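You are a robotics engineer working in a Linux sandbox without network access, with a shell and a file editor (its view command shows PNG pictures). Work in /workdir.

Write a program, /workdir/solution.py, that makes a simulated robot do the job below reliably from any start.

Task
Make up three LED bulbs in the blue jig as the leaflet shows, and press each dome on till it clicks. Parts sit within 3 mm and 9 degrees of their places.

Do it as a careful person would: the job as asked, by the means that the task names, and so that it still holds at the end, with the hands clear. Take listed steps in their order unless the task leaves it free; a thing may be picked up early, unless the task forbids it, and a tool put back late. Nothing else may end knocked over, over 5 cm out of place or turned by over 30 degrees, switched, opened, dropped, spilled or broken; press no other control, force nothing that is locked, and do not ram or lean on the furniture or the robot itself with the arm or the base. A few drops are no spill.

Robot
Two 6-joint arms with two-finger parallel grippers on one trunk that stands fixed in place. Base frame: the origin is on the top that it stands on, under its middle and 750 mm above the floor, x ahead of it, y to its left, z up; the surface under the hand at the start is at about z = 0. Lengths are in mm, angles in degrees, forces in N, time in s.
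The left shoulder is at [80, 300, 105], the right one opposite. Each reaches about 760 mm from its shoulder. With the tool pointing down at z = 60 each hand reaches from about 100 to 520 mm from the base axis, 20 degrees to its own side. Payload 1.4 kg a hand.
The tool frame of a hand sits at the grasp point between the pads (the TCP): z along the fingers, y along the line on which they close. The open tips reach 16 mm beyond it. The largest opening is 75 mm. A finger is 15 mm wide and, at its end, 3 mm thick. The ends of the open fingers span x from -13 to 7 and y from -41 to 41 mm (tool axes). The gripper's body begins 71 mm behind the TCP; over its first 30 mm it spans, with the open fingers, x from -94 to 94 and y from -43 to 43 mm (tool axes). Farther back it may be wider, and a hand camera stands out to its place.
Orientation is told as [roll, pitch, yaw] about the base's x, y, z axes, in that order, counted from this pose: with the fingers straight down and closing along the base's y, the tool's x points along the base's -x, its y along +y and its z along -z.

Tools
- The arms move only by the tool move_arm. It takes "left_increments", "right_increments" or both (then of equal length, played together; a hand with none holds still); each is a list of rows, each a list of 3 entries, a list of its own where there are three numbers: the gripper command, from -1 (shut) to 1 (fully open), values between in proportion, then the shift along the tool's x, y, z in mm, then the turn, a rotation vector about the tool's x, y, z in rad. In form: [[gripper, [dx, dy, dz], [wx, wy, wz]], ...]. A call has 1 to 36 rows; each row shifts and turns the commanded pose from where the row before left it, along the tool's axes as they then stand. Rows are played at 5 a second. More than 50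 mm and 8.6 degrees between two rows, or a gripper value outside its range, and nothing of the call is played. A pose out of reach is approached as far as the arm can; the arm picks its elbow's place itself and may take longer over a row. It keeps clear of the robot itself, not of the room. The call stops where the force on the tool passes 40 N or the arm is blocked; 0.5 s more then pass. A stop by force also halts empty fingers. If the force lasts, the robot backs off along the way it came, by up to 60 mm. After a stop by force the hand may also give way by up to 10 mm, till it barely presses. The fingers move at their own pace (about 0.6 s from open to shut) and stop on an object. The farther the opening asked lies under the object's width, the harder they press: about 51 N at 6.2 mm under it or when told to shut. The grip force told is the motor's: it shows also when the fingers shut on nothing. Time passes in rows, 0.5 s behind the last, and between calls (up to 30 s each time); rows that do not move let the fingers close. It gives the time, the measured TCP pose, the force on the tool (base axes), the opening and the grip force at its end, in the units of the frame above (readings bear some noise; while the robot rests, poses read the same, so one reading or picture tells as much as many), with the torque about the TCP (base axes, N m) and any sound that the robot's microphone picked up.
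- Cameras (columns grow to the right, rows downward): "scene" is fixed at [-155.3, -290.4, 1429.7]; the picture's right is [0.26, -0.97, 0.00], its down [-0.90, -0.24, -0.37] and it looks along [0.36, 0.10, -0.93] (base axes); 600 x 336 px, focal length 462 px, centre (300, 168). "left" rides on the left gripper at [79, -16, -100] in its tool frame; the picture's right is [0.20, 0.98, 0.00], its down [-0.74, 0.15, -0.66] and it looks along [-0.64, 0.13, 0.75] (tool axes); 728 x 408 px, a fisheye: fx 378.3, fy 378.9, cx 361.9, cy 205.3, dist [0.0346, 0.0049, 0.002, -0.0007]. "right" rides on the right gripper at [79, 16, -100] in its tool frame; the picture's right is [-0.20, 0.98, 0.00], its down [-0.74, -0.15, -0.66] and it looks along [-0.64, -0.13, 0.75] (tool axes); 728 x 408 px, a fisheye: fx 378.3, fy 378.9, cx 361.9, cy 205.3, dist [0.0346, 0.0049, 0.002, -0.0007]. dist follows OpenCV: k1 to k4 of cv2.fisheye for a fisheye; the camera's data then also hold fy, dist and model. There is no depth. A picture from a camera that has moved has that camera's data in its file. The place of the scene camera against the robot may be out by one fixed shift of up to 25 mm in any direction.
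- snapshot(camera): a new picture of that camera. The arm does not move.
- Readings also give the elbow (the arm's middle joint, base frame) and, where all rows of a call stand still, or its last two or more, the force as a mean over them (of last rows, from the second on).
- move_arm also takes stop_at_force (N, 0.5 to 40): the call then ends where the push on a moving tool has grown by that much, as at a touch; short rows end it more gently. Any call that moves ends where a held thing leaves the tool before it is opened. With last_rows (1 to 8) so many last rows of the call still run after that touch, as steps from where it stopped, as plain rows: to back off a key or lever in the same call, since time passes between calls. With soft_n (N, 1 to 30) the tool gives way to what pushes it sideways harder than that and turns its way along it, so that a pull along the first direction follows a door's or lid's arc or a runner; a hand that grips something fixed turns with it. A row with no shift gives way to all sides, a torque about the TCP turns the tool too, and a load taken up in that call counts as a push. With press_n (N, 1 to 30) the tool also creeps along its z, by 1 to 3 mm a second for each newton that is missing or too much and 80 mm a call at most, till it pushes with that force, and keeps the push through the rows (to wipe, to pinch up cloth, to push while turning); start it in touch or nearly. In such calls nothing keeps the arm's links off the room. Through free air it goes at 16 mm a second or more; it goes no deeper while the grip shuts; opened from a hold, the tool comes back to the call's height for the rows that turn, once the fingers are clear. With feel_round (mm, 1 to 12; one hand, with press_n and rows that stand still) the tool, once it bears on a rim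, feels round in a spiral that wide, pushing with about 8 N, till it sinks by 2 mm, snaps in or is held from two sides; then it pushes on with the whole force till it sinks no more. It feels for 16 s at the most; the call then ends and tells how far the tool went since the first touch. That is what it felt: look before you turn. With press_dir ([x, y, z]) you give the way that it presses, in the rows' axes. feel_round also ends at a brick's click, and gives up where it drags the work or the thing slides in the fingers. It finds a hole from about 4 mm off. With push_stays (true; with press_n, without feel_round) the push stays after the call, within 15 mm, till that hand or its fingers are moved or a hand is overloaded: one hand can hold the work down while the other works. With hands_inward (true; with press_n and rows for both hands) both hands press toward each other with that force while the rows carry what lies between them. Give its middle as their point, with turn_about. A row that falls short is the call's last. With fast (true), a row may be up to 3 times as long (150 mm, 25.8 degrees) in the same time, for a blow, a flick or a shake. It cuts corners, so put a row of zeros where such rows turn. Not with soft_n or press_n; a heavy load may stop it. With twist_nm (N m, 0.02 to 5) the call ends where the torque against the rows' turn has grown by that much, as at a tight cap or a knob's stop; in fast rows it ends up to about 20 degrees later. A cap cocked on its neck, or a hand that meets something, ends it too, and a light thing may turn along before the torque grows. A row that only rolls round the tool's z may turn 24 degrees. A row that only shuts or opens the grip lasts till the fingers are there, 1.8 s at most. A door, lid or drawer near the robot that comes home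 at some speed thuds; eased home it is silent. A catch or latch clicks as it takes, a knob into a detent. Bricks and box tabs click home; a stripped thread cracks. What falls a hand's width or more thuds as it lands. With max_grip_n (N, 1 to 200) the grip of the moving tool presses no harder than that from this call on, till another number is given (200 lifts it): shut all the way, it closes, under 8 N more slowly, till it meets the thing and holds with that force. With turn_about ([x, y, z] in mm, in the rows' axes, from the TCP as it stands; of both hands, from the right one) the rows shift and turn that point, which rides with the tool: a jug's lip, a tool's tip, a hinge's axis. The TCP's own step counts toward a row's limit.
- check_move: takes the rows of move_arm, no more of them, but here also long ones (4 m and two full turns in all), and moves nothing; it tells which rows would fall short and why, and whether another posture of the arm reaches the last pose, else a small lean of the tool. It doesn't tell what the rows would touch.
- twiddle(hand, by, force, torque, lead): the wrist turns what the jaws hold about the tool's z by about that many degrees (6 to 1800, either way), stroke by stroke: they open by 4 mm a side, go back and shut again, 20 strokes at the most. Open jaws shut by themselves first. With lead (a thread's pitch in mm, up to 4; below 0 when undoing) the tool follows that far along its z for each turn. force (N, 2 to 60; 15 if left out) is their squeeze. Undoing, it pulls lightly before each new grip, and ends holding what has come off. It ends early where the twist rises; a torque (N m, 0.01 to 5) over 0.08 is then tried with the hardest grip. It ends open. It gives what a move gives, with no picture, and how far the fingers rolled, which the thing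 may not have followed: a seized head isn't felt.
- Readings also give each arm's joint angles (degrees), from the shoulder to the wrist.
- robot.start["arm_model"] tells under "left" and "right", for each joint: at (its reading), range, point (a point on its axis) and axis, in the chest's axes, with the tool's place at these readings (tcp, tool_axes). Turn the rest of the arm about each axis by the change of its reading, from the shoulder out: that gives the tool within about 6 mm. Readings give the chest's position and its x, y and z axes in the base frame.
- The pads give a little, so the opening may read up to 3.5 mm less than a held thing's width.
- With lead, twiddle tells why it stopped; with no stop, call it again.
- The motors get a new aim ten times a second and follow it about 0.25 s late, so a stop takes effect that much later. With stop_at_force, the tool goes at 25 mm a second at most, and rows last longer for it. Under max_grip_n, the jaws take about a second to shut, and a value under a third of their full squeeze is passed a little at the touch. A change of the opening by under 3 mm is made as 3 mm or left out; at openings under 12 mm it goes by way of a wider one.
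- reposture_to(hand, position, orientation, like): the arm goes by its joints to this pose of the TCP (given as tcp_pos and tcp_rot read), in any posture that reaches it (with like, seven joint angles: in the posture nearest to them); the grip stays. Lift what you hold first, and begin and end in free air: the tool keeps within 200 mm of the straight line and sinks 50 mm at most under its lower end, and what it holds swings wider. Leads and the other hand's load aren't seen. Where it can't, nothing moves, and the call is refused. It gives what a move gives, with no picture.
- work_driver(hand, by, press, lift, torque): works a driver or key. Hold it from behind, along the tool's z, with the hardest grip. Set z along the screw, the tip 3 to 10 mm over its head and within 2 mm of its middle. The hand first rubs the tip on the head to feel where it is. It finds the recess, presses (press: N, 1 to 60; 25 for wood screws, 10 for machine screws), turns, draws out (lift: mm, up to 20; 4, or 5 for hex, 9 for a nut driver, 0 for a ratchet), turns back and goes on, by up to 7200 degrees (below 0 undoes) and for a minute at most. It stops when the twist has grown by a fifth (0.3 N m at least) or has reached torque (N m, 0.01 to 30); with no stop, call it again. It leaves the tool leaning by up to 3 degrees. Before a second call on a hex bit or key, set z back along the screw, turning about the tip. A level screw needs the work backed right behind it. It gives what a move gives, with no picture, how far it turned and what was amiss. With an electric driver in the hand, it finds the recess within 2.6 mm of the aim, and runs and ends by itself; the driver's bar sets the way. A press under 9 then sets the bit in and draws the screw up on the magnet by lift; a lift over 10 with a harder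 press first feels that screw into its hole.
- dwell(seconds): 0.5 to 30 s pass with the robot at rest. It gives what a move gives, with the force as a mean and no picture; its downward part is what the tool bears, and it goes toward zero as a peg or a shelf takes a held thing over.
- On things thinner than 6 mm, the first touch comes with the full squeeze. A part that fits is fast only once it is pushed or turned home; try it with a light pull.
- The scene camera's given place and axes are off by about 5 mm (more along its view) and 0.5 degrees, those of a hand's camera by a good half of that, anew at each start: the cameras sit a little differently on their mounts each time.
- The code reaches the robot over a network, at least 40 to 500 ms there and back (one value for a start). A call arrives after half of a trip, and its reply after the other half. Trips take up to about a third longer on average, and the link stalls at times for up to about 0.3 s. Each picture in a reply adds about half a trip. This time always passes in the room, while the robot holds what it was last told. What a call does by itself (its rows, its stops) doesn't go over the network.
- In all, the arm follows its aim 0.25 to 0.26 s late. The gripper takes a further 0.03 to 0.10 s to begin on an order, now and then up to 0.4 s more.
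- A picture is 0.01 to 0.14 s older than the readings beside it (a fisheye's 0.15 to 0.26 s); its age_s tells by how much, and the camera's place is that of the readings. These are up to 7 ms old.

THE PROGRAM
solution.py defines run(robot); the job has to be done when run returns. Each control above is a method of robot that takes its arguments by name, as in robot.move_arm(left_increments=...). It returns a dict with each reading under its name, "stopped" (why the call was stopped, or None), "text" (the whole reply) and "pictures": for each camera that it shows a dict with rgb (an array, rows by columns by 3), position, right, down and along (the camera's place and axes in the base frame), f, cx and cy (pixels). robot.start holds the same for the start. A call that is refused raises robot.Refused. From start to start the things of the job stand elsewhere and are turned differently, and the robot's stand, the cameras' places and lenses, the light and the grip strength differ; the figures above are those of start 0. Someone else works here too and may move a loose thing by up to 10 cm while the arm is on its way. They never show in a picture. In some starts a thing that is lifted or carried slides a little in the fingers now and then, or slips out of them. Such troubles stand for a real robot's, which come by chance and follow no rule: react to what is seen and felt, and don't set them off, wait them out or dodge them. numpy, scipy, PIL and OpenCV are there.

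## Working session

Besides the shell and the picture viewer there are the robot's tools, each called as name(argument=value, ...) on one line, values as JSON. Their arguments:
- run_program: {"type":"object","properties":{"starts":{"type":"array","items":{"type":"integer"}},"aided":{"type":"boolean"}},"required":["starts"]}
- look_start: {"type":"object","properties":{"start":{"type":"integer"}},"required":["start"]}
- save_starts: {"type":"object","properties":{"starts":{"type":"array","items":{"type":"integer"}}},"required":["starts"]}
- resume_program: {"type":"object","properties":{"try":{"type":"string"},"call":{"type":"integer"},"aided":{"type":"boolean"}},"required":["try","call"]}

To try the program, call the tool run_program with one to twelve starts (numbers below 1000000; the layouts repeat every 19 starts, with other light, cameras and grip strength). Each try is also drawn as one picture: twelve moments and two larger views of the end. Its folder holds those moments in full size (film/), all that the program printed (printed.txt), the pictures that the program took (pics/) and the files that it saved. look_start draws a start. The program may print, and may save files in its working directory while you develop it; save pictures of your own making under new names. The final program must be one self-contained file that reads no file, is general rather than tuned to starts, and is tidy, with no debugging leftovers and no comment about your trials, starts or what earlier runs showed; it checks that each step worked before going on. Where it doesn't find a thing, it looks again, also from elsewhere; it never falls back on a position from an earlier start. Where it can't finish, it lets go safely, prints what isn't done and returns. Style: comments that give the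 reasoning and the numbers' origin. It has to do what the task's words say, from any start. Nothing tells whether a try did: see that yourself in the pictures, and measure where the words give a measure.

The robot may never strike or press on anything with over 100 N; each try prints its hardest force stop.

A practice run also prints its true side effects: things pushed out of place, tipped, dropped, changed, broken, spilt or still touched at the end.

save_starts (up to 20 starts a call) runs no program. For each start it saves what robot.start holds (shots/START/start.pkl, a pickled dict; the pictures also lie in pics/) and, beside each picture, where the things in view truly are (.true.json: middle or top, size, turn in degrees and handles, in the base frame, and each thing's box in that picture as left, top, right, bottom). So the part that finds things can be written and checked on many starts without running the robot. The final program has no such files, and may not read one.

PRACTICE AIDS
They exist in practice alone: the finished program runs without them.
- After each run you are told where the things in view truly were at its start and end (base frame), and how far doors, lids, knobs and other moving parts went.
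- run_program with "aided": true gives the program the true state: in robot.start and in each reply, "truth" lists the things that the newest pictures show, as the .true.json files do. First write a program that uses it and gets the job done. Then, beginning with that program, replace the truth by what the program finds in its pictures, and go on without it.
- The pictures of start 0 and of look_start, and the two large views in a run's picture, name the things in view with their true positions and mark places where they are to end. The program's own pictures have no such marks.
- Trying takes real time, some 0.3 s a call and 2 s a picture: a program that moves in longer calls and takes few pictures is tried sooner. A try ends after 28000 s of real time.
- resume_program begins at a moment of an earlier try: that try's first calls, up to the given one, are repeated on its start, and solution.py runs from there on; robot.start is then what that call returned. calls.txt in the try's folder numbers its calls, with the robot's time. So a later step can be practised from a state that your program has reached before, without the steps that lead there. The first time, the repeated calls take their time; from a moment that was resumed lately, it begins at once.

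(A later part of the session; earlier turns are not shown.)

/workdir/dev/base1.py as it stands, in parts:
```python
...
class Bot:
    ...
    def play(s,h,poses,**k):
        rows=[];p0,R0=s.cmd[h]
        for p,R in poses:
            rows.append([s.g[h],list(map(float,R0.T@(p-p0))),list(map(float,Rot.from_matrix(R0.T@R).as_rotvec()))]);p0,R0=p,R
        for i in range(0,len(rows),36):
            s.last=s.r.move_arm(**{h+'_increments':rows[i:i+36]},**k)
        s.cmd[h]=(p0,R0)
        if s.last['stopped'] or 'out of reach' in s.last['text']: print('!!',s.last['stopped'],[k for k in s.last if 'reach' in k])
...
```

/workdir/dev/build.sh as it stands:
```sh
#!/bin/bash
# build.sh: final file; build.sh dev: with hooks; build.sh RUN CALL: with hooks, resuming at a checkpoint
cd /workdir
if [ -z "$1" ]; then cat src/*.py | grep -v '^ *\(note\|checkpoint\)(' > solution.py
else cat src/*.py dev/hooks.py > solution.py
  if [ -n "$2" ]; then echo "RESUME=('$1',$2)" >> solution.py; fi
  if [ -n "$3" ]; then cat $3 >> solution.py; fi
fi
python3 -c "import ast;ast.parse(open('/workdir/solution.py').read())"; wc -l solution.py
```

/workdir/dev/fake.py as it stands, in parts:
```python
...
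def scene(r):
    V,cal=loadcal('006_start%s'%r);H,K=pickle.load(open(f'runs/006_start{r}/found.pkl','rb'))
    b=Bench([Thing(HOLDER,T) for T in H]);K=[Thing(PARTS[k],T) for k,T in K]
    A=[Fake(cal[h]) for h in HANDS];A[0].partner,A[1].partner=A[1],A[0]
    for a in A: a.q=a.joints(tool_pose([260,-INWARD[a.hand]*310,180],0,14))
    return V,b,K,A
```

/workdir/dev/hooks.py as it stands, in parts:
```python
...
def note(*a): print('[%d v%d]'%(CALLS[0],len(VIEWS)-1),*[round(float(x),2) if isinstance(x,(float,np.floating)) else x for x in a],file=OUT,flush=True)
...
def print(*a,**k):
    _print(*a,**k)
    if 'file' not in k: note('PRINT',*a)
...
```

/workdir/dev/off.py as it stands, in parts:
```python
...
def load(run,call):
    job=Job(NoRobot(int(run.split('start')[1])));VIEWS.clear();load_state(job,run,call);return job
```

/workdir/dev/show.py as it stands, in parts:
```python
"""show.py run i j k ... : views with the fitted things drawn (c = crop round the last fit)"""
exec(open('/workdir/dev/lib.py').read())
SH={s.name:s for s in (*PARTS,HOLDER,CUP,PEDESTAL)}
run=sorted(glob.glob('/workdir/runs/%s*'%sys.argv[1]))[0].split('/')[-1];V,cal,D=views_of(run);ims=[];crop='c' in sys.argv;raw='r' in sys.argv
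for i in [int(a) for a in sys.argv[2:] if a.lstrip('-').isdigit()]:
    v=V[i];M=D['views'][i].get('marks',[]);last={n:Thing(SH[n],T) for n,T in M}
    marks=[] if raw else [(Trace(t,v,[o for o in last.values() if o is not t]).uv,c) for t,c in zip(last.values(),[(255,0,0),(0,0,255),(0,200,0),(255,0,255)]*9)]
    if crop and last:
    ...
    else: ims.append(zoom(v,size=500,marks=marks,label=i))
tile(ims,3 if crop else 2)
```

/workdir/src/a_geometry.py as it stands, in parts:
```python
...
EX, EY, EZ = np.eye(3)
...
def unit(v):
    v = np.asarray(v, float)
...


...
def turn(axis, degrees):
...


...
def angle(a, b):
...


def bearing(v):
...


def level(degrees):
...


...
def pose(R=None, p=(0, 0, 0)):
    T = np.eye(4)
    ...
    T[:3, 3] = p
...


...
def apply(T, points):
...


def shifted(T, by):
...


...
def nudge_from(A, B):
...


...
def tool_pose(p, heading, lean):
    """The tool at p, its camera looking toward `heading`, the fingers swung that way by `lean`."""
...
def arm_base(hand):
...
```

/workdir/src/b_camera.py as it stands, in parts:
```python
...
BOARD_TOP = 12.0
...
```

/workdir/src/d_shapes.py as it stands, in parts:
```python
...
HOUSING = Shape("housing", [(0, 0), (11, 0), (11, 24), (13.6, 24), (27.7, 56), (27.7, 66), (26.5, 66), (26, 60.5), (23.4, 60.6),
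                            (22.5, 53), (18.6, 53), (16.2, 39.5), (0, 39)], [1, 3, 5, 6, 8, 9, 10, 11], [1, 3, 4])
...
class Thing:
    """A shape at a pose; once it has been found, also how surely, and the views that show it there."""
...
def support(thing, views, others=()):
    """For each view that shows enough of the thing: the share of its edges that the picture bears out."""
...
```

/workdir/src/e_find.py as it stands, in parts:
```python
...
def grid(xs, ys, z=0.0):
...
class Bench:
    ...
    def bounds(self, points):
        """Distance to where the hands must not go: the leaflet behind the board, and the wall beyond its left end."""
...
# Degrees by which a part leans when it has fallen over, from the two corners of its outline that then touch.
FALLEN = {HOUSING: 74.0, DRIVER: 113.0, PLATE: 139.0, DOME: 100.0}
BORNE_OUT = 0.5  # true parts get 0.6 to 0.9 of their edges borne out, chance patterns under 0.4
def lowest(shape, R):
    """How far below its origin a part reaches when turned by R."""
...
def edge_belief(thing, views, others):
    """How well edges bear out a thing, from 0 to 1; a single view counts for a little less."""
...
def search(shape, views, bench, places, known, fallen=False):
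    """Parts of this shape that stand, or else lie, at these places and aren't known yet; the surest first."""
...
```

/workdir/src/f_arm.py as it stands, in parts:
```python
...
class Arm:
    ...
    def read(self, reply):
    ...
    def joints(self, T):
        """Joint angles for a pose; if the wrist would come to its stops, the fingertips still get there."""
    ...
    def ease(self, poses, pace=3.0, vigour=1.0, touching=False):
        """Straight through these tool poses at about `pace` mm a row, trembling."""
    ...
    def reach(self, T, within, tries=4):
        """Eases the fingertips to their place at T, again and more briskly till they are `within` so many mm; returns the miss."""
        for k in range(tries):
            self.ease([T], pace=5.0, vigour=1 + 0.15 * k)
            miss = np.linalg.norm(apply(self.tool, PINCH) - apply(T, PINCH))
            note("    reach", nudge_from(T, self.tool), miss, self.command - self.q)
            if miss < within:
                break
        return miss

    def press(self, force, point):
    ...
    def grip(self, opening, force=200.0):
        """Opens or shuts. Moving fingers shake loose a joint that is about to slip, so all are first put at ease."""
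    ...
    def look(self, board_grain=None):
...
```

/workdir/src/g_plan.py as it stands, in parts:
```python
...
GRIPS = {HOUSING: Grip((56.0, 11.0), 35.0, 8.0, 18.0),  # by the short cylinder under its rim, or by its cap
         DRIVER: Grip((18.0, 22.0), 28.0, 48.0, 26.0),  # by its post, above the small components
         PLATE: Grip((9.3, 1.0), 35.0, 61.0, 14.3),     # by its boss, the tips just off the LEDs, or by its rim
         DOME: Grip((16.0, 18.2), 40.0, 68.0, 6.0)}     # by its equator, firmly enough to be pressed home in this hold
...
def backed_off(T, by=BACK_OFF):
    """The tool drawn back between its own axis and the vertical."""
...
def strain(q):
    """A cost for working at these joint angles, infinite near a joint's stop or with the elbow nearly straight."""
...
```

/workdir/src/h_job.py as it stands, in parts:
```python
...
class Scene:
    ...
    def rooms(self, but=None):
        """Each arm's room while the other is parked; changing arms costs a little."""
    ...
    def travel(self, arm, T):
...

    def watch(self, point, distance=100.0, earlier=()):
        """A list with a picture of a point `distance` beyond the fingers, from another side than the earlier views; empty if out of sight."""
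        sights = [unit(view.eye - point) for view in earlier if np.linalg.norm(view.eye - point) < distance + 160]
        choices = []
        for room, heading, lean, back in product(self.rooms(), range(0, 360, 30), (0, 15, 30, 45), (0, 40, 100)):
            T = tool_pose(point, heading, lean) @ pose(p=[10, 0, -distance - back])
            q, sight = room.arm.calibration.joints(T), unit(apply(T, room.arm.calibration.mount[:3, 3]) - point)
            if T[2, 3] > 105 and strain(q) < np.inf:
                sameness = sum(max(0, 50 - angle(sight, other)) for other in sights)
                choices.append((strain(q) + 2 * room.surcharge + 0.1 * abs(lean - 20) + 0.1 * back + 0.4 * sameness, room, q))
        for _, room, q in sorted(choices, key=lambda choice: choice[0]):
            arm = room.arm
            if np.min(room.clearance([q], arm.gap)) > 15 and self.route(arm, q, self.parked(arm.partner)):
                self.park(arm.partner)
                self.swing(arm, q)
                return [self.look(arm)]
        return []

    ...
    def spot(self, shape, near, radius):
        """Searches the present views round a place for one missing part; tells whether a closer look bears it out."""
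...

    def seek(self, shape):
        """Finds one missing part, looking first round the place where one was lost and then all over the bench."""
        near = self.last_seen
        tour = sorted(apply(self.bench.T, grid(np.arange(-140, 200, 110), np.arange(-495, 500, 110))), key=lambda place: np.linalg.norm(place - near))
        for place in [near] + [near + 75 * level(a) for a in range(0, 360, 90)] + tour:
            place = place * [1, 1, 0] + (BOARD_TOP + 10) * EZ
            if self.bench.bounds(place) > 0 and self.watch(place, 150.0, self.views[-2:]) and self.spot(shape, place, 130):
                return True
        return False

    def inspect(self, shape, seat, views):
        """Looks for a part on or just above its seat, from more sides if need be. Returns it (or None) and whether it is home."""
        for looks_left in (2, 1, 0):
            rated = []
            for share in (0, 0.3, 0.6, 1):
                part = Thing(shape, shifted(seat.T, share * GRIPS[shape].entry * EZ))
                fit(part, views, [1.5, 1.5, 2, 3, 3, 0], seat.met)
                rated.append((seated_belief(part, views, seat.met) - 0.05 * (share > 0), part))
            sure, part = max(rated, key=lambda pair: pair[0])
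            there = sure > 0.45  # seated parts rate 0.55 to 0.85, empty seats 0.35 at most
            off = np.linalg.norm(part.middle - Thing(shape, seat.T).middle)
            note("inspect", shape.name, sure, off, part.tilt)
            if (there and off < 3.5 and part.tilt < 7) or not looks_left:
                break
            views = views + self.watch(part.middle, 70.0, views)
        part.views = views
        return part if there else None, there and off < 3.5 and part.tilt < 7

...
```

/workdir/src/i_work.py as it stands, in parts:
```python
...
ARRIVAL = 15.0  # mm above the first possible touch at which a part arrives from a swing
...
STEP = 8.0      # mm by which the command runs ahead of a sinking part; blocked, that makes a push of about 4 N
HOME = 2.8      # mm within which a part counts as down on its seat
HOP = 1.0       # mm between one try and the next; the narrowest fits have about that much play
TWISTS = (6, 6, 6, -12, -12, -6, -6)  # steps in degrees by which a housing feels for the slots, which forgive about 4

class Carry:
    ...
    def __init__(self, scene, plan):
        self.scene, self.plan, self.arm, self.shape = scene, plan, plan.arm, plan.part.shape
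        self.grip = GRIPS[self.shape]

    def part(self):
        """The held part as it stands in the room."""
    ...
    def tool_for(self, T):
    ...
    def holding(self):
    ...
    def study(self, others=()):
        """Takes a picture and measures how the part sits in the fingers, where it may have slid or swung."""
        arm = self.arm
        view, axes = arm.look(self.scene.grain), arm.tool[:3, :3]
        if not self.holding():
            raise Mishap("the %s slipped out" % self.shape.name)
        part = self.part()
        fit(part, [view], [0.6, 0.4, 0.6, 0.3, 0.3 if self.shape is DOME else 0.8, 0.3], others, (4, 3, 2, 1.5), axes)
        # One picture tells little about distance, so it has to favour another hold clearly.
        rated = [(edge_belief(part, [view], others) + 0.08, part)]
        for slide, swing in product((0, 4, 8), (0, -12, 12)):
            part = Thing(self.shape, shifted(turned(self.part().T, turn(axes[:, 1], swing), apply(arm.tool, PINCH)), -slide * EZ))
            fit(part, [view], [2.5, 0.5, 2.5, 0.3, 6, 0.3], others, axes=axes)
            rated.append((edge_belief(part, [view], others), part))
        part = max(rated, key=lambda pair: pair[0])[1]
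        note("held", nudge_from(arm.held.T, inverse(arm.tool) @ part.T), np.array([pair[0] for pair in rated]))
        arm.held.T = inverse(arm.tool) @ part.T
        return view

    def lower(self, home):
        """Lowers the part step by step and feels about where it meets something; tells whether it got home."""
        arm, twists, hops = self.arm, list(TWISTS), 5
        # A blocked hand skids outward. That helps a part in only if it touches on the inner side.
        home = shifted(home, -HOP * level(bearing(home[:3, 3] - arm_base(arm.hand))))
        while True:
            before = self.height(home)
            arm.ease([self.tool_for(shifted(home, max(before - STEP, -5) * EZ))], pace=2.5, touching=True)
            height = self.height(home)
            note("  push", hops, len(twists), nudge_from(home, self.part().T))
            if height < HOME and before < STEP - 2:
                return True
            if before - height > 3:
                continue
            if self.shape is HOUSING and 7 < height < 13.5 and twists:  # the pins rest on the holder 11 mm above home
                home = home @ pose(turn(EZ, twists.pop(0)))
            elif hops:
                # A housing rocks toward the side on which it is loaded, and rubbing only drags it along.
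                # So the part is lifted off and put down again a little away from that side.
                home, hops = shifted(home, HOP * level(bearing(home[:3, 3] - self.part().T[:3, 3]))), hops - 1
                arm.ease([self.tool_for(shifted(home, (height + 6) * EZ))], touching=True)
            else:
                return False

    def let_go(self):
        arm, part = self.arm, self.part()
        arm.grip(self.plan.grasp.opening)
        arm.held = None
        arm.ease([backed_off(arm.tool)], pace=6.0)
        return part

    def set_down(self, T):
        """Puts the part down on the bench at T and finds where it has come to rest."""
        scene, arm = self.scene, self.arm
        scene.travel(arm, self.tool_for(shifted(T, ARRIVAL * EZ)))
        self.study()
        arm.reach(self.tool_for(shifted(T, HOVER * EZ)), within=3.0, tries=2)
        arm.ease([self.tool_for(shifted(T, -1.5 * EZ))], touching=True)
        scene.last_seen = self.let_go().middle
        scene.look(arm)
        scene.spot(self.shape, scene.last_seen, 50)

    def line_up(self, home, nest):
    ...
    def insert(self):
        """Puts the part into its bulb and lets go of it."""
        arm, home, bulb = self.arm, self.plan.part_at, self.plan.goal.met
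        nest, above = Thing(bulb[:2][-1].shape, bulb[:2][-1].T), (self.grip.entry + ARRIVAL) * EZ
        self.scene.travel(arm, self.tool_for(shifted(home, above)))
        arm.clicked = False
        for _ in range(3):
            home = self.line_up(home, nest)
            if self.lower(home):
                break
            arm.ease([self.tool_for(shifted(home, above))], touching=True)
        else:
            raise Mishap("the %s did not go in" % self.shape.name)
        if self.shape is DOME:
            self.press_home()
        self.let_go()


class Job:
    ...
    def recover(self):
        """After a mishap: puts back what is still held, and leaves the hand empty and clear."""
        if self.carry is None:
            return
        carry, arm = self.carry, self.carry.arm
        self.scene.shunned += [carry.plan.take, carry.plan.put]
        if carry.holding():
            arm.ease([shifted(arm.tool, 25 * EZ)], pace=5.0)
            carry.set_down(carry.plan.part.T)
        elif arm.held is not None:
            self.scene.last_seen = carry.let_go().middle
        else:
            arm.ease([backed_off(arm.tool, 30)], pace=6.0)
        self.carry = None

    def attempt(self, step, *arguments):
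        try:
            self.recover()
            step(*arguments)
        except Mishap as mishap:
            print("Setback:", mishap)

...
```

```bash
cd /workdir
python3 - <<'E'
import re
line=[]
for l in open('/workdir/runs/030_start19/log.txt'):
    if 'push' in l:
        m=re.search(r'push (\d) \d \[(.*)\]',l);v=[float(x) for x in m.group(2).split()];line.append('%s:(%.1f,%.1f,%.1f)'%(m.group(1),*v[:3]))
    elif 'TRY' in l: print(l.split(']')[1].strip(),' '.join(line));line=[]
    elif 'held' in l: line.append('h['+re.search(r'held \[(.*?)\]',l).group(1).replace('  ',' ')+']')
    elif 'reach' not in l and 'nest' not in l and 'take' not in l: print(l[:150].strip())
E
```

```text
[193 v47] PLAN lamp plate 10 [ 302.46 -104.14   93.  ]
[199 v48] gap 16.8 18.0 [ 0.15  0.39 -0.48 -0.11  0.08  0.23]
[201 v48] out 38.93
TRY 0 0 True h[-0.08 0.03 -0.03 -0.07 -0.88 0.01] 5:(0.8,0.9,13.5) 5:(0.6,-0.1,5.2) 5:(-0.1,0.3,0.6)
TRY 1.5 0 True h[-0.14 0.1 -0.18 -0.16 -0.42 0.02] 5:(-0.8,0.1,11.1) 5:(2.1,3.3,5.0) 5:(2.0,3.5,3.2) 4:(2.7,4.0,3.8) 4:(2.5,3.6,3.3) 3:(2.9,3.8,3.4) 2:(-1.2,0.4,0.1) 2:(-1.6,0.7,-0.2)
TRY -1 0 True h[-0.2 -0.  -0.26 0.06 -1.93 -0.01] 5:(0.9,0.6,10.3) 5:(0.1,0.7,1.9) 5:(-0.3,1.3,-0.1)
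TRY 0 1.5 True h[ 0.07 -0.04 -0.15 0.08 -0.44 -0.01] 5:(-0.2,0.3,10.1) 5:(-1.5,3.1,5.8) 5:(-2.2,3.3,4.7) 4:(-3.2,2.8,5.8) 3:(-0.3,4.2,5.3) 3:(-0.2,4.8,4.7) 2:(-0.6,-0.4,0.8) 2:(-0.8,-0.9,0.0)
TRY 0 -1.5 True h[-0.17 0.07 0.02 0.02 -0.66 -0. ] 5:(-0.5,0.3,10.7) 5:(-0.7,-0.3,0.9) 5:(-0.5,0.3,-0.1)
TRY 3 0 True h[ 0.  -0.02 -0.04 0.  -0.19 0. ] 5:(-1.0,-0.1,11.9) 5:(0.8,2.2,6.6) 5:(2.3,2.0,5.8) 4:(1.2,1.1,5.9) 4:(2.5,2.2,3.9) 3:(2.1,3.8,4.6) 3:(1.7,3.0,3.3) 2:(1.7,2.8,3.5) 2:(1.5,2.4,3.0) 1:(1.1,2.9,3.3) 1:(0.9,1.8,2.8)
TRY -2 0 True h[-1.14 -0.1 -0.14 0.14 -7.46 -0.01] 5:(0.2,-0.0,12.6) 5:(-1.1,-1.2,6.7) 5:(-0.6,-3.3,5.0) 4:(0.2,-0.8,2.8) 4:(1.0,0.3,-0.0)
TRY 0 0 True h[ 0.03 0.06 -0.05 0.07 0.32 0. ] 5:(-0.6,-0.5,9.9) 5:(1.9,2.0,5.5) 5:(2.7,2.8,4.0) 4:(0.7,0.4,4.4) 4:(-0.5,-0.4,-0.1)
[294 v57] inspect lamp plate 0.57 0.84 2.42
[294 v57] PLAN lamp plate 10 [ 298.05 -199.1    93.  ]
[300 v58] gap 16.8 18.0 [ 0.46 -0.95  0.69 -0.    0.02 -0.08]
[302 v58] out 22.97
TRY 0 0 True h[ 0.82 0.13 0.22 -0.14 -0.55 0.02] 5:(0.3,0.8,12.8) 5:(1.8,0.4,7.1) 5:(5.5,1.6,4.6) 4:(5.8,1.9,4.8) 4:(5.6,2.4,3.1) 3:(1.1,0.2,0.7) 3:(-0.0,0.3,-0.4)
TRY 1.5 0 True h[-0.19 -0.08 -0.11 0.04 -1.32 -0.01] 5:(1.4,1.4,12.5) 5:(2.4,0.6,5.8) 5:(2.7,1.9,3.5) 4:(3.5,1.0,3.4) 4:(3.2,0.8,3.1) 3:(3.5,0.5,3.6) 3:(3.2,0.3,3.1) 2:(0.8,-0.6,2.1) 2:(0.7,-0.3,0.0)
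TRY -1 0 True h[-0.05 0.05 -0.28 -0.07 -1.27 0.01] 5:(0.6,0.3,13.6) 5:(1.6,0.1,8.1) 5:(0.8,0.5,0.9) 5:(1.3,0.1,0.0)
TRY 0 1.5 True h[-0.02 -0.01 0.01 -0.05 -0.29 0.01] 5:(-0.2,0.8,13.4) 5:(0.3,1.3,6.5) 5:(-0.0,3.3,4.9) 4:(-1.0,1.9,5.6) 4:(-1.0,4.0,4.2) 3:(3.0,4.2,5.3) 3:(2.8,4.2,4.4) 2:(3.2,4.5,5.1) 2:(2.9,5.4,3.9) 1:(1.3,1.2,2.5) 1:(1.2,0.5,-0.5)
TRY 0 -1.5 True h[-0.63 0.03 0.02 -0.13 -0.81 0.01] 5:(-1.1,0.8,12.5) 5:(-0.7,0.1,4.7) 5:(0.1,1.0,-0.3)
TRY 3 0 True h[-0.22 -0.04 0.23 0.04 -0.44 -0. ] 5:(-0.2,1.0,14.5) 5:(1.2,1.3,6.2) 5:(2.3,3.6,4.6) 4:(2.7,3.2,4.8) 4:(2.9,3.7,3.8) 3:(2.6,4.3,4.2) 3:(2.9,4.8,3.1) 2:(4.0,2.5,3.0) 2:(3.8,2.2,2.6)
TRY -2 0 True h[-0.44 0.05 -0.24 0.15 -2.91 -0.01] 5:(0.1,1.6,10.1) 5:(-2.0,2.5,5.3) 5:(-2.6,3.3,4.7) 4:(-2.3,-1.0,5.2) 4:(-2.3,-1.0,3.4) 3:(-2.6,-0.3,3.9) 3:(-3.1,-0.6,3.4) 2:(-0.1,-1.7,5.0) 2:(-0.2,-3.2,3.8) 1:(0.2,0.8,1.6) 1:(2.2,1.7,-0.0)
TRY 0 0 True h[ 0.13 -0.25 0.18 0.1  2.33 -0.01] 5:(-0.2,0.3,11.6) 5:(-0.3,0.5,4.0) 5:(0.8,0.9,-0.7)
[409 v67] inspect lamp plate 0.68 3.38 0.65
[409 v67] PLAN lamp plate 10 [ 293.48 -294.09   93.  ]
[415 v68] gap 16.0 18.0 [ 0.1  -0.48  0.68 -0.14 -0.    0.24]
[417 v68] out 1.45
TRY 0 0 True h[ 0.28 0.1 -0.37 0.2 -0.58 -0.03] 5:(1.5,-0.3,13.3) 5:(2.9,-1.4,6.7) 5:(5.5,-1.5,4.8) 4:(5.1,2.4,5.8) 4:(6.3,2.8,4.6) 3:(0.3,0.9,0.9) 3:(0.7,1.0,0.0)
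TRY 1.5 0 True h[-0.1  0.03 0.11 -0.03 -0.11 0. ] 5:(-0.1,1.0,12.4) 5:(-0.4,1.0,5.0) 5:(-0.4,1.1,-0.3)
TRY -1 0 True h[-0.04 -0.02 0.08 -0.03 -0.05 0. ] 5:(1.4,-0.6,11.4) 5:(0.9,0.1,3.2) 5:(0.4,0.6,-3.2)
TRY 0 1.5 True h[-0.72 -0.07 -2.28 0.  -0.5 -0. ] 5:(0.3,0.1,12.7) 5:(0.7,0.9,6.4) 5:(-1.0,3.3,4.7) 4:(1.4,1.5,5.4) 4:(2.2,3.9,3.9) 3:(-1.5,0.6,3.7) 3:(0.4,1.2,-0.8)
TRY 0 -1.5 True h[ 0.22 0.04 -0.38 -0.02 0.04 0. ] 5:(-0.3,0.5,13.6) 5:(-0.6,0.5,6.8) 5:(-2.0,-0.6,6.0) 4:(0.7,0.2,6.9) 4:(3.4,-1.8,5.0) 3:(-0.4,0.8,4.8) 3:(-0.4,1.1,0.1)
TRY 0 0 True h[ 0.14 0.01 -0.2 -0.03 -0.04 0.01] 5:(0.0,0.6,14.1) 5:(1.2,0.2,6.9) 5:(1.0,0.8,-0.3) 5:(0.5,1.1,-0.4)
[480 v75] inspect lamp plate 0.67 1.43 1.23
[480 v75] PLAN dome 20 [ 302.46 -104.14  100.  ]
[487 v76] gap 55.4 56.4 [ 1.04  0.04  0.23 -0.04  0.02  0.12]
[489 v76] out 38.93
TRY 0 0 True h[ 0.63 0.15 0.01 -0.02 4.84 0.01] 5:(3.0,2.1,4.4) 5:(3.5,2.7,3.7) 4:(3.2,3.9,4.0) 4:(3.7,2.8,3.6) 3:(1.8,0.3,1.9) 3:(2.3,-0.1,1.5)
TRY 3 0 True h[ 0.01 -0.02 0.08 0.09 0.03 -0.04] 5:(2.1,0.1,5.7) 5:(5.7,2.0,4.6) 4:(5.3,1.4,4.2) 4:(5.6,3.4,3.5) 3:(5.6,3.5,3.7) 2:(6.4,3.1,3.5) 2:(6.5,3.7,2.8)
TRY -2 0 False h[-0.05 0.01 0.08 0.08 -0.05 -0.04] 5:(5.0,0.6,5.7) 5:(8.3,2.1,3.8) 4:(2.3,-0.1,5.1) 3:(3.1,-0.4,5.0) 3:(5.2,0.9,3.9) 2:(2.1,0.1,5.1) 1:(0.9,0.5,5.2) 0:(1.1,1.8,5.3)
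TRY 0 2.5 True h[ 1.9 -0.08 -1.18 0.18 6.59 -0.1 ] 5:(2.0,0.1,4.0) 5:(5.5,1.4,2.7)
TRY 0 -2.5 True h[-0.  -0.04 0.2  0.16 -0.12 -0.1 ] 5:(-1.0,0.5,2.6) 5:(-0.4,1.4,0.7)
TRY 3 2 False h[-0.21 -0.08 0.16 0.18 0.04 -0.11] 5:(1.8,1.2,5.0) 5:(3.3,3.1,3.9) 4:(4.2,4.1,4.4) 3:(2.8,3.2,4.1) 3:(4.3,5.4,3.1) 2:(1.8,2.5,3.1) 2:(3.1,3.2,3.0) 1:(1.7,3.9,3.3) 1:(2.3,4.0,3.3) 0:(0.4,3.5,4.9)
TRY -2 -2 True h[ 0.23 -0.01 -0.21 0.1 -0.19 -0.06] 5:(-0.0,1.1,4.8) 5:(0.8,1.5,1.4)
TRY 0 0 True h[-0.14 -0.05 0.07 0.1 -0.2 -0.06] 5:(1.1,1.4,4.7) 5:(2.9,3.4,3.0) 4:(3.1,2.9,3.0) 4:(3.8,3.5,2.6)
[580 v85] inspect dome 0.72 1.84 2.38
```

```bash
cd /workdir; grep 'held' runs/030_start19/log.txt | tail -8 | cut -c1-170; python3 - <<'E'
import pickle,numpy as np
D=pickle.load(open('runs/030_start19/views.pkl','rb'))
for i in range(76,86):
    v=D['views'][i];print(i,[(t['centre'],t.get('tilt'),t['yaw']) for t in v['truth'] if 'dome' in t['name'] and t['centre'][2]>60])
E
python3 dev/show.py 030_start19 77 78 79 80 81 84 c
```

```text
[490 v77] held [ 0.63  0.15  0.01 -0.02  4.84  0.01] [0.58 0.6  0.37 0.6  0.25 0.3  0.61 0.11 0.14 0.15]
[502 v78] held [ 0.01 -0.02  0.08  0.09  0.03 -0.04] [0.66 0.59 0.58 0.61 0.18 0.23 0.61 0.16 0.11 0.16]
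[516 v79] held [-0.05  0.01  0.08  0.08 -0.05 -0.04] [0.73 0.66 0.66 0.66 0.15 0.26 0.65 0.14 0.15 0.16]
[533 v80] held [ 1.9  -0.08 -1.18  0.18  6.59 -0.1 ] [0.53 0.68 0.66 0.67 0.13 0.18 0.67 0.17 0.12 0.15]
[539 v81] held [-0.   -0.04  0.2   0.16 -0.12 -0.1 ] [0.86 0.76 0.77 0.56 0.23 0.22 0.41 0.12 0.14 0.14]
[545 v82] held [-0.21 -0.08  0.16  0.18  0.04 -0.11] [0.85 0.78 0.77 0.51 0.23 0.21 0.41 0.14 0.14 0.13]
[564 v83] held [ 0.23 -0.01 -0.21  0.1  -0.19 -0.06] [0.86 0.74 0.73 0.61 0.15 0.22 0.4  0.15 0.15 0.18]
[570 v84] held [-0.14 -0.05  0.07  0.1  -0.2  -0.06] [0.85 0.77 0.77 0.58 0.21 0.2  0.42 0.14 0.11 0.13]
76 []
77 [([315.0, -95.0, 147.0], 1, -107.0)]
78 [([315.0, -95.0, 140.0], 1, -107.0)]
79 [([315.0, -95.0, 143.0], 3, -106.0)]
80 [([313.0, -96.0, 141.0], 5, -106.0)]
81 [([315.0, -95.0, 141.0], 2, -106.0)]
82 [([313.0, -96.0, 142.0], 1, -106.0)]
83 [([313.0, -94.0, 142.0], 3, -106.0)]
84 [([315.0, -95.0, 143.0], 2, -107.0)]
85 [([314.0, -95.0, 124.0], 0, -108.0)]
```

View /workdir/v/a.png

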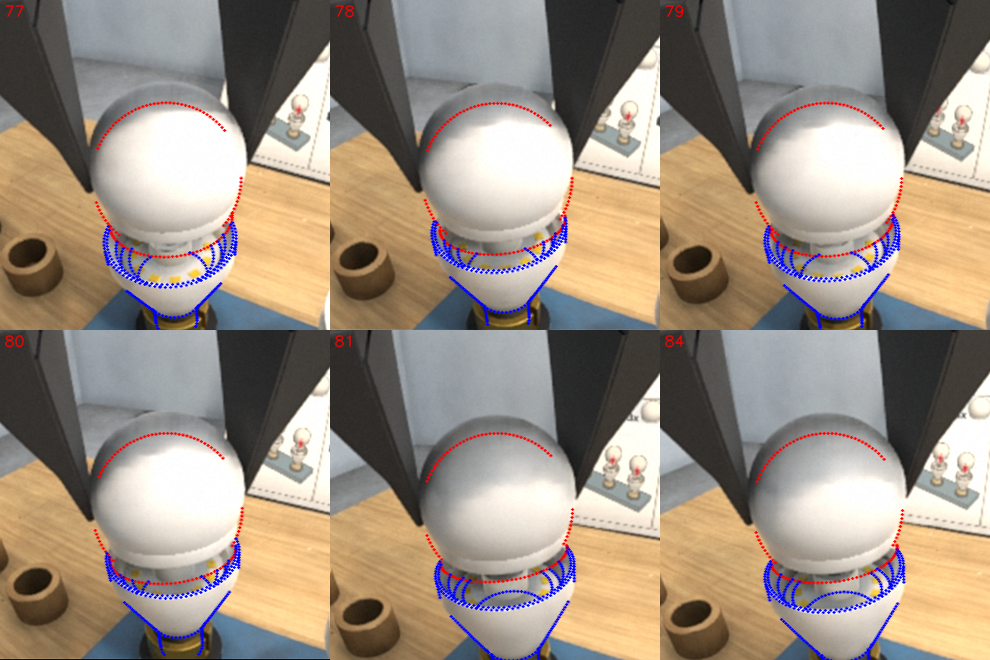

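```bash
cd /workdir; python3 - <<'E'
p='src/i_work.py';s=open(p).read()
old=s[s.index("    def lower(self"):s.index("    def let_go(self")]
s=s.replace(old,'''    def move_over(self, T, height, touching=True):
        self.arm.ease([self.tool_for(shifted(T, height * EZ))], pace=2.5, touching=touching)

    def lower(self, home):
        """Lowers the part step by step, trying elsewhere if it meets something; tells whether it got home."""
        outward, twists = bearing(home[:3, 3] - arm_base(self.arm.hand)), list(TWISTS)
        for k, (out, aside) in enumerate(AIMS):
            # Rubbing would only drag the housing along, since it rocks in its holder. So the part is lifted off between tries.
            offset = out * level(outward) + aside * level(outward + 90)
            if k:
                self.move_over(shifted(home, offset), self.height(home) + 5.5, touching=False)
            for _ in range(16):
                aim = max(self.height(home) - STEP, 0)
                self.move_over(shifted(home, offset), aim)
                height = self.height(home)
                note("  push", k, len(twists), nudge_from(home, self.part().T))
                if height < HOME:
                    self.move_over(shifted(home, offset), -3)
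                    return True
                if height - aim > HOME:
                    if not (self.shape is HOUSING and 7 < height < 13.5 and twists):  # the pins rest on the holder 11 mm above home
                        break
                    home = home @ pose(turn(EZ, twists.pop(0)))
        return False

''')
old=s[s.index("HOME = 2.8"):s.index("TWISTS = ")]
s=s.replace(old,'''HOME = 3.0      # mm within which a part counts as down on its seat; the lowest ledge that it can catch on is 6 mm up
# Where a part is aimed, in mm outward and sideways from its seat. The fits have about 1 mm of play. A hand that is blocked
# skids outward, which helps a part in only if it touches on the inner side.
AIMS = ((-1.4, 0), (-2.2, -0.4), (-0.4, 0.4), (-1.4, -1.3), (-1.4, 1.3), (0.6, 0))
''')
s=s.replace("rated = [(edge_belief(part, [view], others) + 0.08, part)]","rated = [(edge_belief(part, [view], others) + 0.14, part)]")
s=s.replace("""            arm.ease([self.tool_for(shifted(home, above))], touching=True)
""","""            self.move_over(home, above)
""")
s=s.replace("""nest, above = Thing(bulb[:2][-1].shape, bulb[:2][-1].T), (self.grip.entry + ARRIVAL) * EZ
        self.scene.travel(arm, self.tool_for(shifted(home, above)))""","""nest, above = Thing(bulb[:2][-1].shape, bulb[:2][-1].T), self.grip.entry + ARRIVAL
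        self.scene.travel(arm, self.tool_for(shifted(home, above * EZ)))""")
s=s.replace("""        arm.ease([self.tool_for(shifted(T, -1.5 * EZ))], touching=True)
""","""        self.move_over(T, -1.5)
""")
open(p,'w').write(s)
p='src/f_arm.py';s=open(p).read()
s=s.replace("""        for k in range(tries):
            self.ease([T], pace=5.0, vigour=1 + 0.15 * k)""","""        for k in range(tries):
            self.ease([T], pace=5.0, vigour=1 + 0.15 * k)""")
open(p,'w').write(s)
E
grep -h '    reach' runs/028_start1/log.txt runs/030_start19/log.txt | python3 -c "
import sys,re,numpy as np
M=[float(re.search(r'\] ([\d.]+) \[',l).group(1)) for l in sys.stdin];print(len(M),np.percentile(M,[25,50,75,90,97,100]))"; grep '    reach' runs/028_start1/log.txt | sed -n '1,14p' | cut -c1-150
```

```text
94 [1.02   1.475  1.9975 2.327  3.2005 3.55  ]
[115 v50]     reach [ 1.38 -1.16  0.4   0.05 -0.19 -0.26] 1.87 [-0.08 -0.1   0.17  0.02 -0.03  0.07]
[116 v50]     reach [-1.57 -0.17 -2.69  0.07  0.65 -0.06] 3.19 [-0.02 -0.21 -0.02 -0.16  0.06 -0.01]
[117 v50]     reach [ 0.53  0.34 -3.33  0.11  0.21  0.31] 3.4 [ 0.02 -0.24 -0.11  0.22 -0.09 -0.15]
[118 v50]     reach [-0.47  0.43 -2.21  0.17  0.4  -0.09] 2.33 [ 0.01 -0.2   0.02 -0.07 -0.01  0.08]
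[124 v51]     reach [-0.73  1.67  0.09  0.15 -0.33 -0.15] 1.82 [-0.05  0.18 -0.2   0.05 -0.13  0.06]
[152 v59]     reach [-0.12 -0.54  0.18 -0.04  0.11  0.13] 0.58 [-0.07  0.01  0.04 -0.12 -0.05 -0.14]
[158 v60]     reach [ 1.6   1.56 -2.69  0.53 -0.26  0.16] 3.55 [ 0.05 -0.12 -0.07  0.02 -0.16  0.  ]
[159 v60]     reach [ 0.14  0.66 -2.83  0.41 -0.19  0.05] 2.93 [-0.05 -0.19 -0.12  0.11 -0.19 -0.05]
[174 v64]     reach [-0.71 -0.55  0.02 -0.19 -0.1  -0.11] 0.89 [-0.13  0.13 -0.08  0.07  0.03 -0.06]
[180 v65]     reach [-0.48  0.94  1.42  0.16 -0.35  0.01] 1.76 [-0.06  0.14 -0.01 -0.15 -0.13  0.1 ]
[196 v70]     reach [-0.35 -0.29 -0.65  0.08  0.01 -0.21] 0.79 [ 0.05  0.07 -0.12  0.06  0.03 -0.07]
[202 v71]     reach [ 0.67 -0.28  1.03  0.03 -0.15 -0.27] 1.28 [ 0.04  0.02  0.07 -0.04 -0.04 -0.06]
[214 v73]     reach [ 0.76  0.45  1.54  0.06  0.   -0.09] 1.79 [-0.   -0.01  0.21 -0.16  0.02 -0.07]
[215 v73]     reach [-0.58  0.07 -0.17 -0.03 -0.04  0.01] 0.61 [-0.09  0.11 -0.07  0.01 -0.04 -0.08]
```

```bash
cd /workdir; python3 - <<'E'
p='src/h_job.py';s=open(p).read()
old=s[s.index("    def watch(self"):s.index("        for _, room, q in sorted(choices")]
s=s.replace(old,'''    def watch(self, point, distance=100.0, earlier=(), best_lean=20):
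        """A list with a picture of a point `distance` beyond the fingers, from another side than the earlier views; empty if out of sight."""
        sights = [unit(view.eye - point) for view in earlier if np.linalg.norm(view.eye - point) < distance + 160]
        choices = []
        for room, heading, lean, back in product(self.rooms(), range(0, 360, 30), (0, 15, 30, 45), (0, 40, 100)):
            # 25 degrees off the tool's axis, the point shows midway between the fingertips and the picture's edge.
            eye = room.arm.calibration.mount[:3, 3]
            T = tool_pose(point, heading, lean) @ pose(p=[0.47 * (distance + back - eye[2]) - eye[0], 0, -distance - back])
            q, sight = room.arm.calibration.joints(T), unit(apply(T, eye) - point)
            if T[2, 3] > 105 and strain(q) < np.inf:
                sameness = sum(max(0, 50 - angle(sight, other)) for other in sights)
                choices.append((strain(q) + 2 * room.surcharge + 0.2 * abs(lean - best_lean) + 0.1 * back + 0.4 * sameness, room, q))
''')
old=s[s.index("    def seek(self"):s.index("    def inspect(self")]
s=s.replace(old,'''    def seek(self, shape):
        """Finds one missing part, looking first round the place where one was lost and then all over the bench."""
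        near = self.last_seen
        tour = sorted(apply(self.bench.T, grid((-130, 10, 150), np.arange(-490, 500, 140))), key=lambda place: np.linalg.norm(place - near))
        for place in [near] + [near + 75 * level(a) for a in range(0, 360, 120)] + tour:
            place = place * [1, 1, 0] + (BOARD_TOP + 10) * EZ
            if self.bench.bounds(place) > 0 and self.watch(place, 130.0, self.views[-2:], 0) and self.spot(shape, place, 150):
                return True
        return False

''')
open(p,'w').write(s)
p='src/i_work.py';s=open(p).read()
old=s[s.index("        if carry.holding():\n            arm.ease"):s.index("    def attempt(self")]
s=s.replace(old,'''        if arm.held is not None:
            self.scene.last_seen = carry.part().middle
        if carry.holding():
            arm.ease([shifted(arm.tool, 25 * EZ)], pace=5.0)
        if carry.holding():
            carry.put_back()
        else:
            carry.let_go()
        self.carry = None

''')
s=s.replace('''        arm, part = self.arm, self.part()
        arm.grip(self.plan.grasp.opening)
        arm.held = None
        arm.ease([backed_off(arm.tool)], pace=6.0)
        return part
''','''        self.arm.grip(self.plan.grasp.opening)
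        self.arm.held = None
        self.arm.ease([backed_off(self.arm.tool)], pace=6.0)
''')
s=s.replace('''        scene.last_seen = self.let_go().middle
        scene.look(arm)
        scene.spot(self.shape, scene.last_seen, 50)
''','''        scene.last_seen = self.part().middle
        self.let_go()
        scene.look(arm)
        scene.spot(self.shape, scene.last_seen, 50)

    def put_back(self):
        """Returns the part to where it was; at a second try with the hand as it took it, which is sure to be within reach."""
        T = self.plan.take @ self.arm.held.T if self.returning else self.plan.part.T
        self.returning, floor = True, self.plan.part.T[2, 3] - lowest(self.shape, self.plan.part.T[:3, :3])
        self.set_down(pose(T[:3, :3], [*T[:2, 3], floor + lowest(self.shape, T[:3, :3])]))
''')
s=s.replace("        self.grip = GRIPS[self.shape]\n","        self.grip, self.returning = GRIPS[self.shape], False\n")
open(p,'w').write(s)
p='src/f_arm.py';s=open(p).read()
s=s.replace("""            if miss < within:
                break
        return miss""","""            if miss < within:
                break
            self.doubt = max(self.doubt, min(miss / 6, 1.0))
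        return miss""")
open(p,'w').write(s)
p='src/e_find.py';s=open(p).read()
s=s.replace("PLATE: 139.0","PLATE: 180.0")
open(p,'w').write(s)
E
dev/build.sh dev
```

```text
1856 solution.py
```

run_program(starts=[21,24,25,27], aided=true)

```text
start 21: the program ran to its end; ended at 776 s after 349 calls; force stops 0; side effects: none; picture: runs/031_start21/film.png
truly, at the start (base frame, mm): bulb housing middle [418.0, 254.0, 45.0], turned 48.0 degrees; green driver board middle [417.0, -48.0, 26.0], turned 34.0 degrees; yellow-dotted lamp plate middle [304.0, -300.0, 26.0], turned -90.0 degrees; bulb housing middle [221.0, 131.0, 45.0], turned -58.0 degrees; green driver board middle [384.0, 163.0, 26.0], turned 160.0 degrees; yellow-dotted lamp plate middle [304.0, -375.0, 26.0], turned -90.0 degrees; bulb housing middle [276.0, 310.0, 45.0], turned 51.0 degrees; green driver board middle [422.0, 375.0, 9.0], turned 33.0 degrees; yellow-dotted lamp plate middle [304.0, -450.0, 26.0], turned -90.0 degrees; opal dome middle [466.0, -142.0, 35.0], turned -99.0 degrees; opal dome middle [376.0, -335.0, 35.0], turned 103.0 degrees; opal dome middle [492.0, -374.0, 35.0], turned -129.0 degrees; bulb job board middle [359.0, -90.0, 19.0], turned -90.0 degrees; blue bulb jig middle [314.0, -90.0, 35.0], turned -90.0 degrees; bulb leaflet middle [621.0, -90.0, 133.0], turned -90.0 degrees
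truly, at the end (base frame, mm): bulb housing middle [314.0, -90.0, 73.0], turned 93.0 degrees; yellow-dotted lamp plate middle [314.0, -91.0, 99.0], turned -65.0 degrees; bulb housing middle [314.0, -185.0, 73.0], turned -94.0 degrees; yellow-dotted lamp plate middle [314.0, 5.0, 99.0], turned -24.0 degrees; bulb housing middle [314.0, 5.0, 73.0], turned 90.0 degrees; green driver board middle [315.0, -91.0, 94.0], turned 134.0 degrees; yellow-dotted lamp plate middle [314.0, -186.0, 99.0], turned -40.0 degrees; opal dome middle [314.0, -185.0, 123.0], turned -132.0 degrees; opal dome middle [314.0, -90.0, 123.0], turned 160.0 degrees; opal dome middle [314.0, 5.0, 123.0], turned -87.0 degrees; blue bulb jig middle [314.0, -90.0, 35.0], turned -90.0 degrees; bulb job board middle [359.0, -90.0, 19.0], turned -90.0 degrees; bulb leaflet middle [621.0, -90.0, 133.0], turned -90.0 degrees

start 24: the program ran to its end; ended at 968 s after 402 calls; force stops 0; side effects: none; picture: runs/031_start24/film.png
truly, at the start (base frame, mm): bulb housing middle [229.0, 103.0, 45.0], turned 122.0 degrees; green driver board middle [432.0, -8.0, 26.0], turned 177.0 degrees; yellow-dotted lamp plate middle [304.0, -300.0, 26.0], turned -90.0 degrees; bulb housing middle [398.0, 394.0, 20.0], turned 23.0 degrees; green driver board middle [495.0, 142.0, 26.0], turned -178.0 degrees; yellow-dotted lamp plate middle [304.0, -375.0, 26.0], turned -90.0 degrees; bulb housing middle [261.0, 334.0, 45.0], turned 179.0 degrees; green driver board middle [339.0, 273.0, 26.0], turned 139.0 degrees; yellow-dotted lamp plate middle [304.0, -450.0, 26.0], turned -90.0 degrees; opal dome middle [437.0, -206.0, 35.0], turned -43.0 degrees; opal dome middle [288.0,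 -546.0, 30.0], turned -177.0 degrees; opal dome middle [430.0, -380.0, 35.0], turned -29.0 degrees; bulb job board middle [359.0, -90.0, 19.0], turned -90.0 degrees; blue bulb jig middle [314.0, -90.0, 35.0], turned -90.0 degrees; bulb leaflet middle [625.0, -43.0, 133.0], turned -90.0 degrees; wound stator middle [154.0, -295.0, -121.0], turned -70.0 degrees
truly, at the end (base frame, mm): bulb housing middle [314.0, -185.0, 73.0], turned 86.0 degrees; yellow-dotted lamp plate middle [313.0, 5.0, 99.0], turned -44.0 degrees; bulb housing middle [314.0, -90.0, 73.0], turned -93.0 degrees; bulb housing middle [314.0, 5.0, 73.0], turned 88.0 degrees; green driver board middle [314.0, 5.0, 94.0], turned 101.0 degrees; opal dome middle [314.0, -185.0, 123.0], turned -57.0 degrees; opal dome middle [314.0, 5.0, 123.0], turned -72.0 degrees; opal dome middle [314.0, -90.0, 123.0], turned 32.0 degrees; blue bulb jig middle [314.0, -90.0, 35.0], turned -90.0 degrees; bulb job board middle [359.0, -90.0, 19.0], turned -90.0 degrees; wound stator middle [154.0, -295.0, -121.0], turned -70.0 degrees; running capacitor middle [114.0, -420.0, -165.0], turned -90.0 degrees; nylon terminal holder middle [103.0, -158.0, -179.0], turned -78.0 degrees
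truly, parts that move: mailer left inner wall turns from 90 (shut) to 0 (open) degrees: -0 at the start, -0 to -0 on the way, -0 at the end
Setback: the fingers missed the housing
Setback: the driver board is not where it was
Setback: the driver board is not where it was

start 25: the program ran to its end; ended at 395 s after 163 calls; force stops 0; side effects: none; picture: runs/031_start25/film.png
truly, at the start (base frame, mm): bulb housing middle [234.0, 38.0, 45.0], turned 91.0 degrees; green driver board middle [465.0, -236.0, 26.0], turned -112.0 degrees; yellow-dotted lamp plate middle [304.0, -400.0, 26.0], turned -90.0 degrees; bulb housing middle [458.0, 221.0, 45.0], turned -110.0 degrees; green driver board middle [430.0, 79.0, 26.0], turned 86.0 degrees; yellow-dotted lamp plate middle [304.0, -475.0, 26.0], turned -90.0 degrees; bulb housing middle [306.0, 265.0, 33.0], turned 53.0 degrees; green driver board middle [458.0, 134.0, 26.0], turned -149.0 degrees; yellow-dotted lamp plate middle [304.0, -550.0, 26.0], turned -90.0 degrees; opal dome middle [420.0, -343.0, 35.0], turned -151.0 degrees; opal dome middle [325.0, -645.0, 30.0], turned 126.0 degrees; opal dome middle [218.0, -504.0, 35.0], turned 39.0 degrees; bulb job board middle [359.0, -190.0, 19.0], turned -90.0 degrees; blue bulb jig middle [314.0, -190.0, 35.0], turned -90.0 degrees; bulb leaflet middle [626.0, -201.0, 133.0], turned -91.0 degrees
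truly, at the end (base frame, mm): bulb housing middle [234.0, 38.0, 45.0], turned 91.0 degrees; green driver board middle [465.0, -236.0, 26.0], turned -112.0 degrees; yellow-dotted lamp plate middle [304.0, -400.0, 26.0], turned -90.0 degrees; bulb housing middle [458.0, 221.0, 45.0], turned -110.0 degrees; green driver board middle [430.0, 79.0, 26.0], turned 86.0 degrees; yellow-dotted lamp plate middle [304.0, -475.0, 26.0], turned -90.0 degrees; bulb housing middle [305.0, 264.0, 33.0], turned 52.0 degrees; green driver board middle [458.0, 134.0, 26.0], turned -149.0 degrees; yellow-dotted lamp plate middle [304.0, -550.0, 26.0], turned -90.0 degrees; opal dome middle [420.0, -343.0, 35.0], turned -151.0 degrees; opal dome middle [325.0, -645.0, 30.0], turned 126.0 degrees; opal dome middle [218.0, -504.0, 35.0], turned 39.0 degrees; blue bulb jig middle [314.0, -190.0, 35.0], turned -90.0 degrees; bulb job board middle [359.0, -190.0, 19.0], turned -90.0 degrees; bulb leaflet middle [626.0, -201.0, 133.0], turned -91.0 degrees
Setback: the housing did not go in
Setback: no free way
Setback: no free way
Setback: no free way
Setback: no free way
Setback: no free way
Setback: no free way
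Setback: no free way
Setback: no free way
Setback: no free way
Setback: no free way
Setback: no free way
Setback: no free way
Setback: no free way
Setback: no free way
Setback: no free way
Setback: no free way
Not done: the left bulb lacks its housing, driver board, lamp plate, dome.
Not done: the middle bulb lacks its housing, driver board, lamp plate, dome.
Not done: the right bulb lacks its housing, driver board, lamp plate, dome.

start 27: the program ran to its end; ended at 890 s after 357 calls; force stops 0; side effects: none; picture: runs/031_start27/film.png
truly, at the start (base frame, mm): bulb housing middle [388.0, 155.0, 45.0], turned -169.0 degrees; green driver board middle [415.0, -19.0, 26.0], turned 165.0 degrees; yellow-dotted lamp plate middle [304.0, -400.0, 26.0], turned -90.0 degrees; bulb housing middle [474.0, 119.0, 45.0], turned -157.0 degrees; green driver board middle [423.0, 46.0, 26.0], turned -82.0 degrees; yellow-dotted lamp plate middle [304.0, -475.0, 26.0], turned -90.0 degrees; bulb housing middle [268.0, 77.0, 45.0], turned 132.0 degrees; green driver board middle [316.0, 264.0, 19.0], turned 138.0 degrees; yellow-dotted lamp plate middle [304.0, -550.0, 26.0], turned -90.0 degrees; opal dome middle [417.0, -202.0, 35.0], turned 1.0 degrees; opal dome middle [366.0, -650.0, 29.0], turned -95.0 degrees; opal dome middle [487.0, -602.0, 35.0], turned 57.0 degrees; blue bulb jig middle [314.0, -190.0, 35.0], turned -90.0 degrees; bulb job board middle [359.0, -190.0, 19.0], turned -90.0 degrees; new armature middle [219.0, -910.0, 78.0], turned -90.0 degrees; wooden armature block middle [219.0, -910.0, 12.0], turned -90.0 degrees
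truly, at the end (base frame, mm): bulb housing middle [314.0, -95.0, 73.0], turned 91.0 degrees; green driver board middle [313.0, -190.0, 94.0], turned -180.0 degrees; yellow-dotted lamp plate middle [315.0, -95.0, 99.0], turned -37.0 degrees; bulb housing middle [314.0, -285.0, 73.0], turned 91.0 degrees; green driver board middle [313.0, -285.0, 94.0], turned -110.0 degrees; yellow-dotted lamp plate middle [313.0, -190.0, 99.0], turned -51.0 degrees; bulb housing middle [314.0, -190.0, 73.0], turned 90.0 degrees; green driver board middle [314.0, -95.0, 94.0], turned -136.0 degrees; yellow-dotted lamp plate middle [314.0, -285.0, 99.0], turned -47.0 degrees; opal dome middle [314.0, -190.0, 123.0], turned -74.0 degrees; opal dome middle [314.0, -95.0, 123.0], turned -15.0 degrees; opal dome middle [314.0, -285.0, 123.0], turned 86.0 degrees; blue bulb jig middle [314.0, -190.0, 35.0], turned -90.0 degrees; bulb job board middle [359.0, -190.0, 19.0], turned -90.0 degrees; bulb leaflet middle [630.0, -205.0, 133.0], turned -89.0 degrees
Setback: the driver board is not where it was
```

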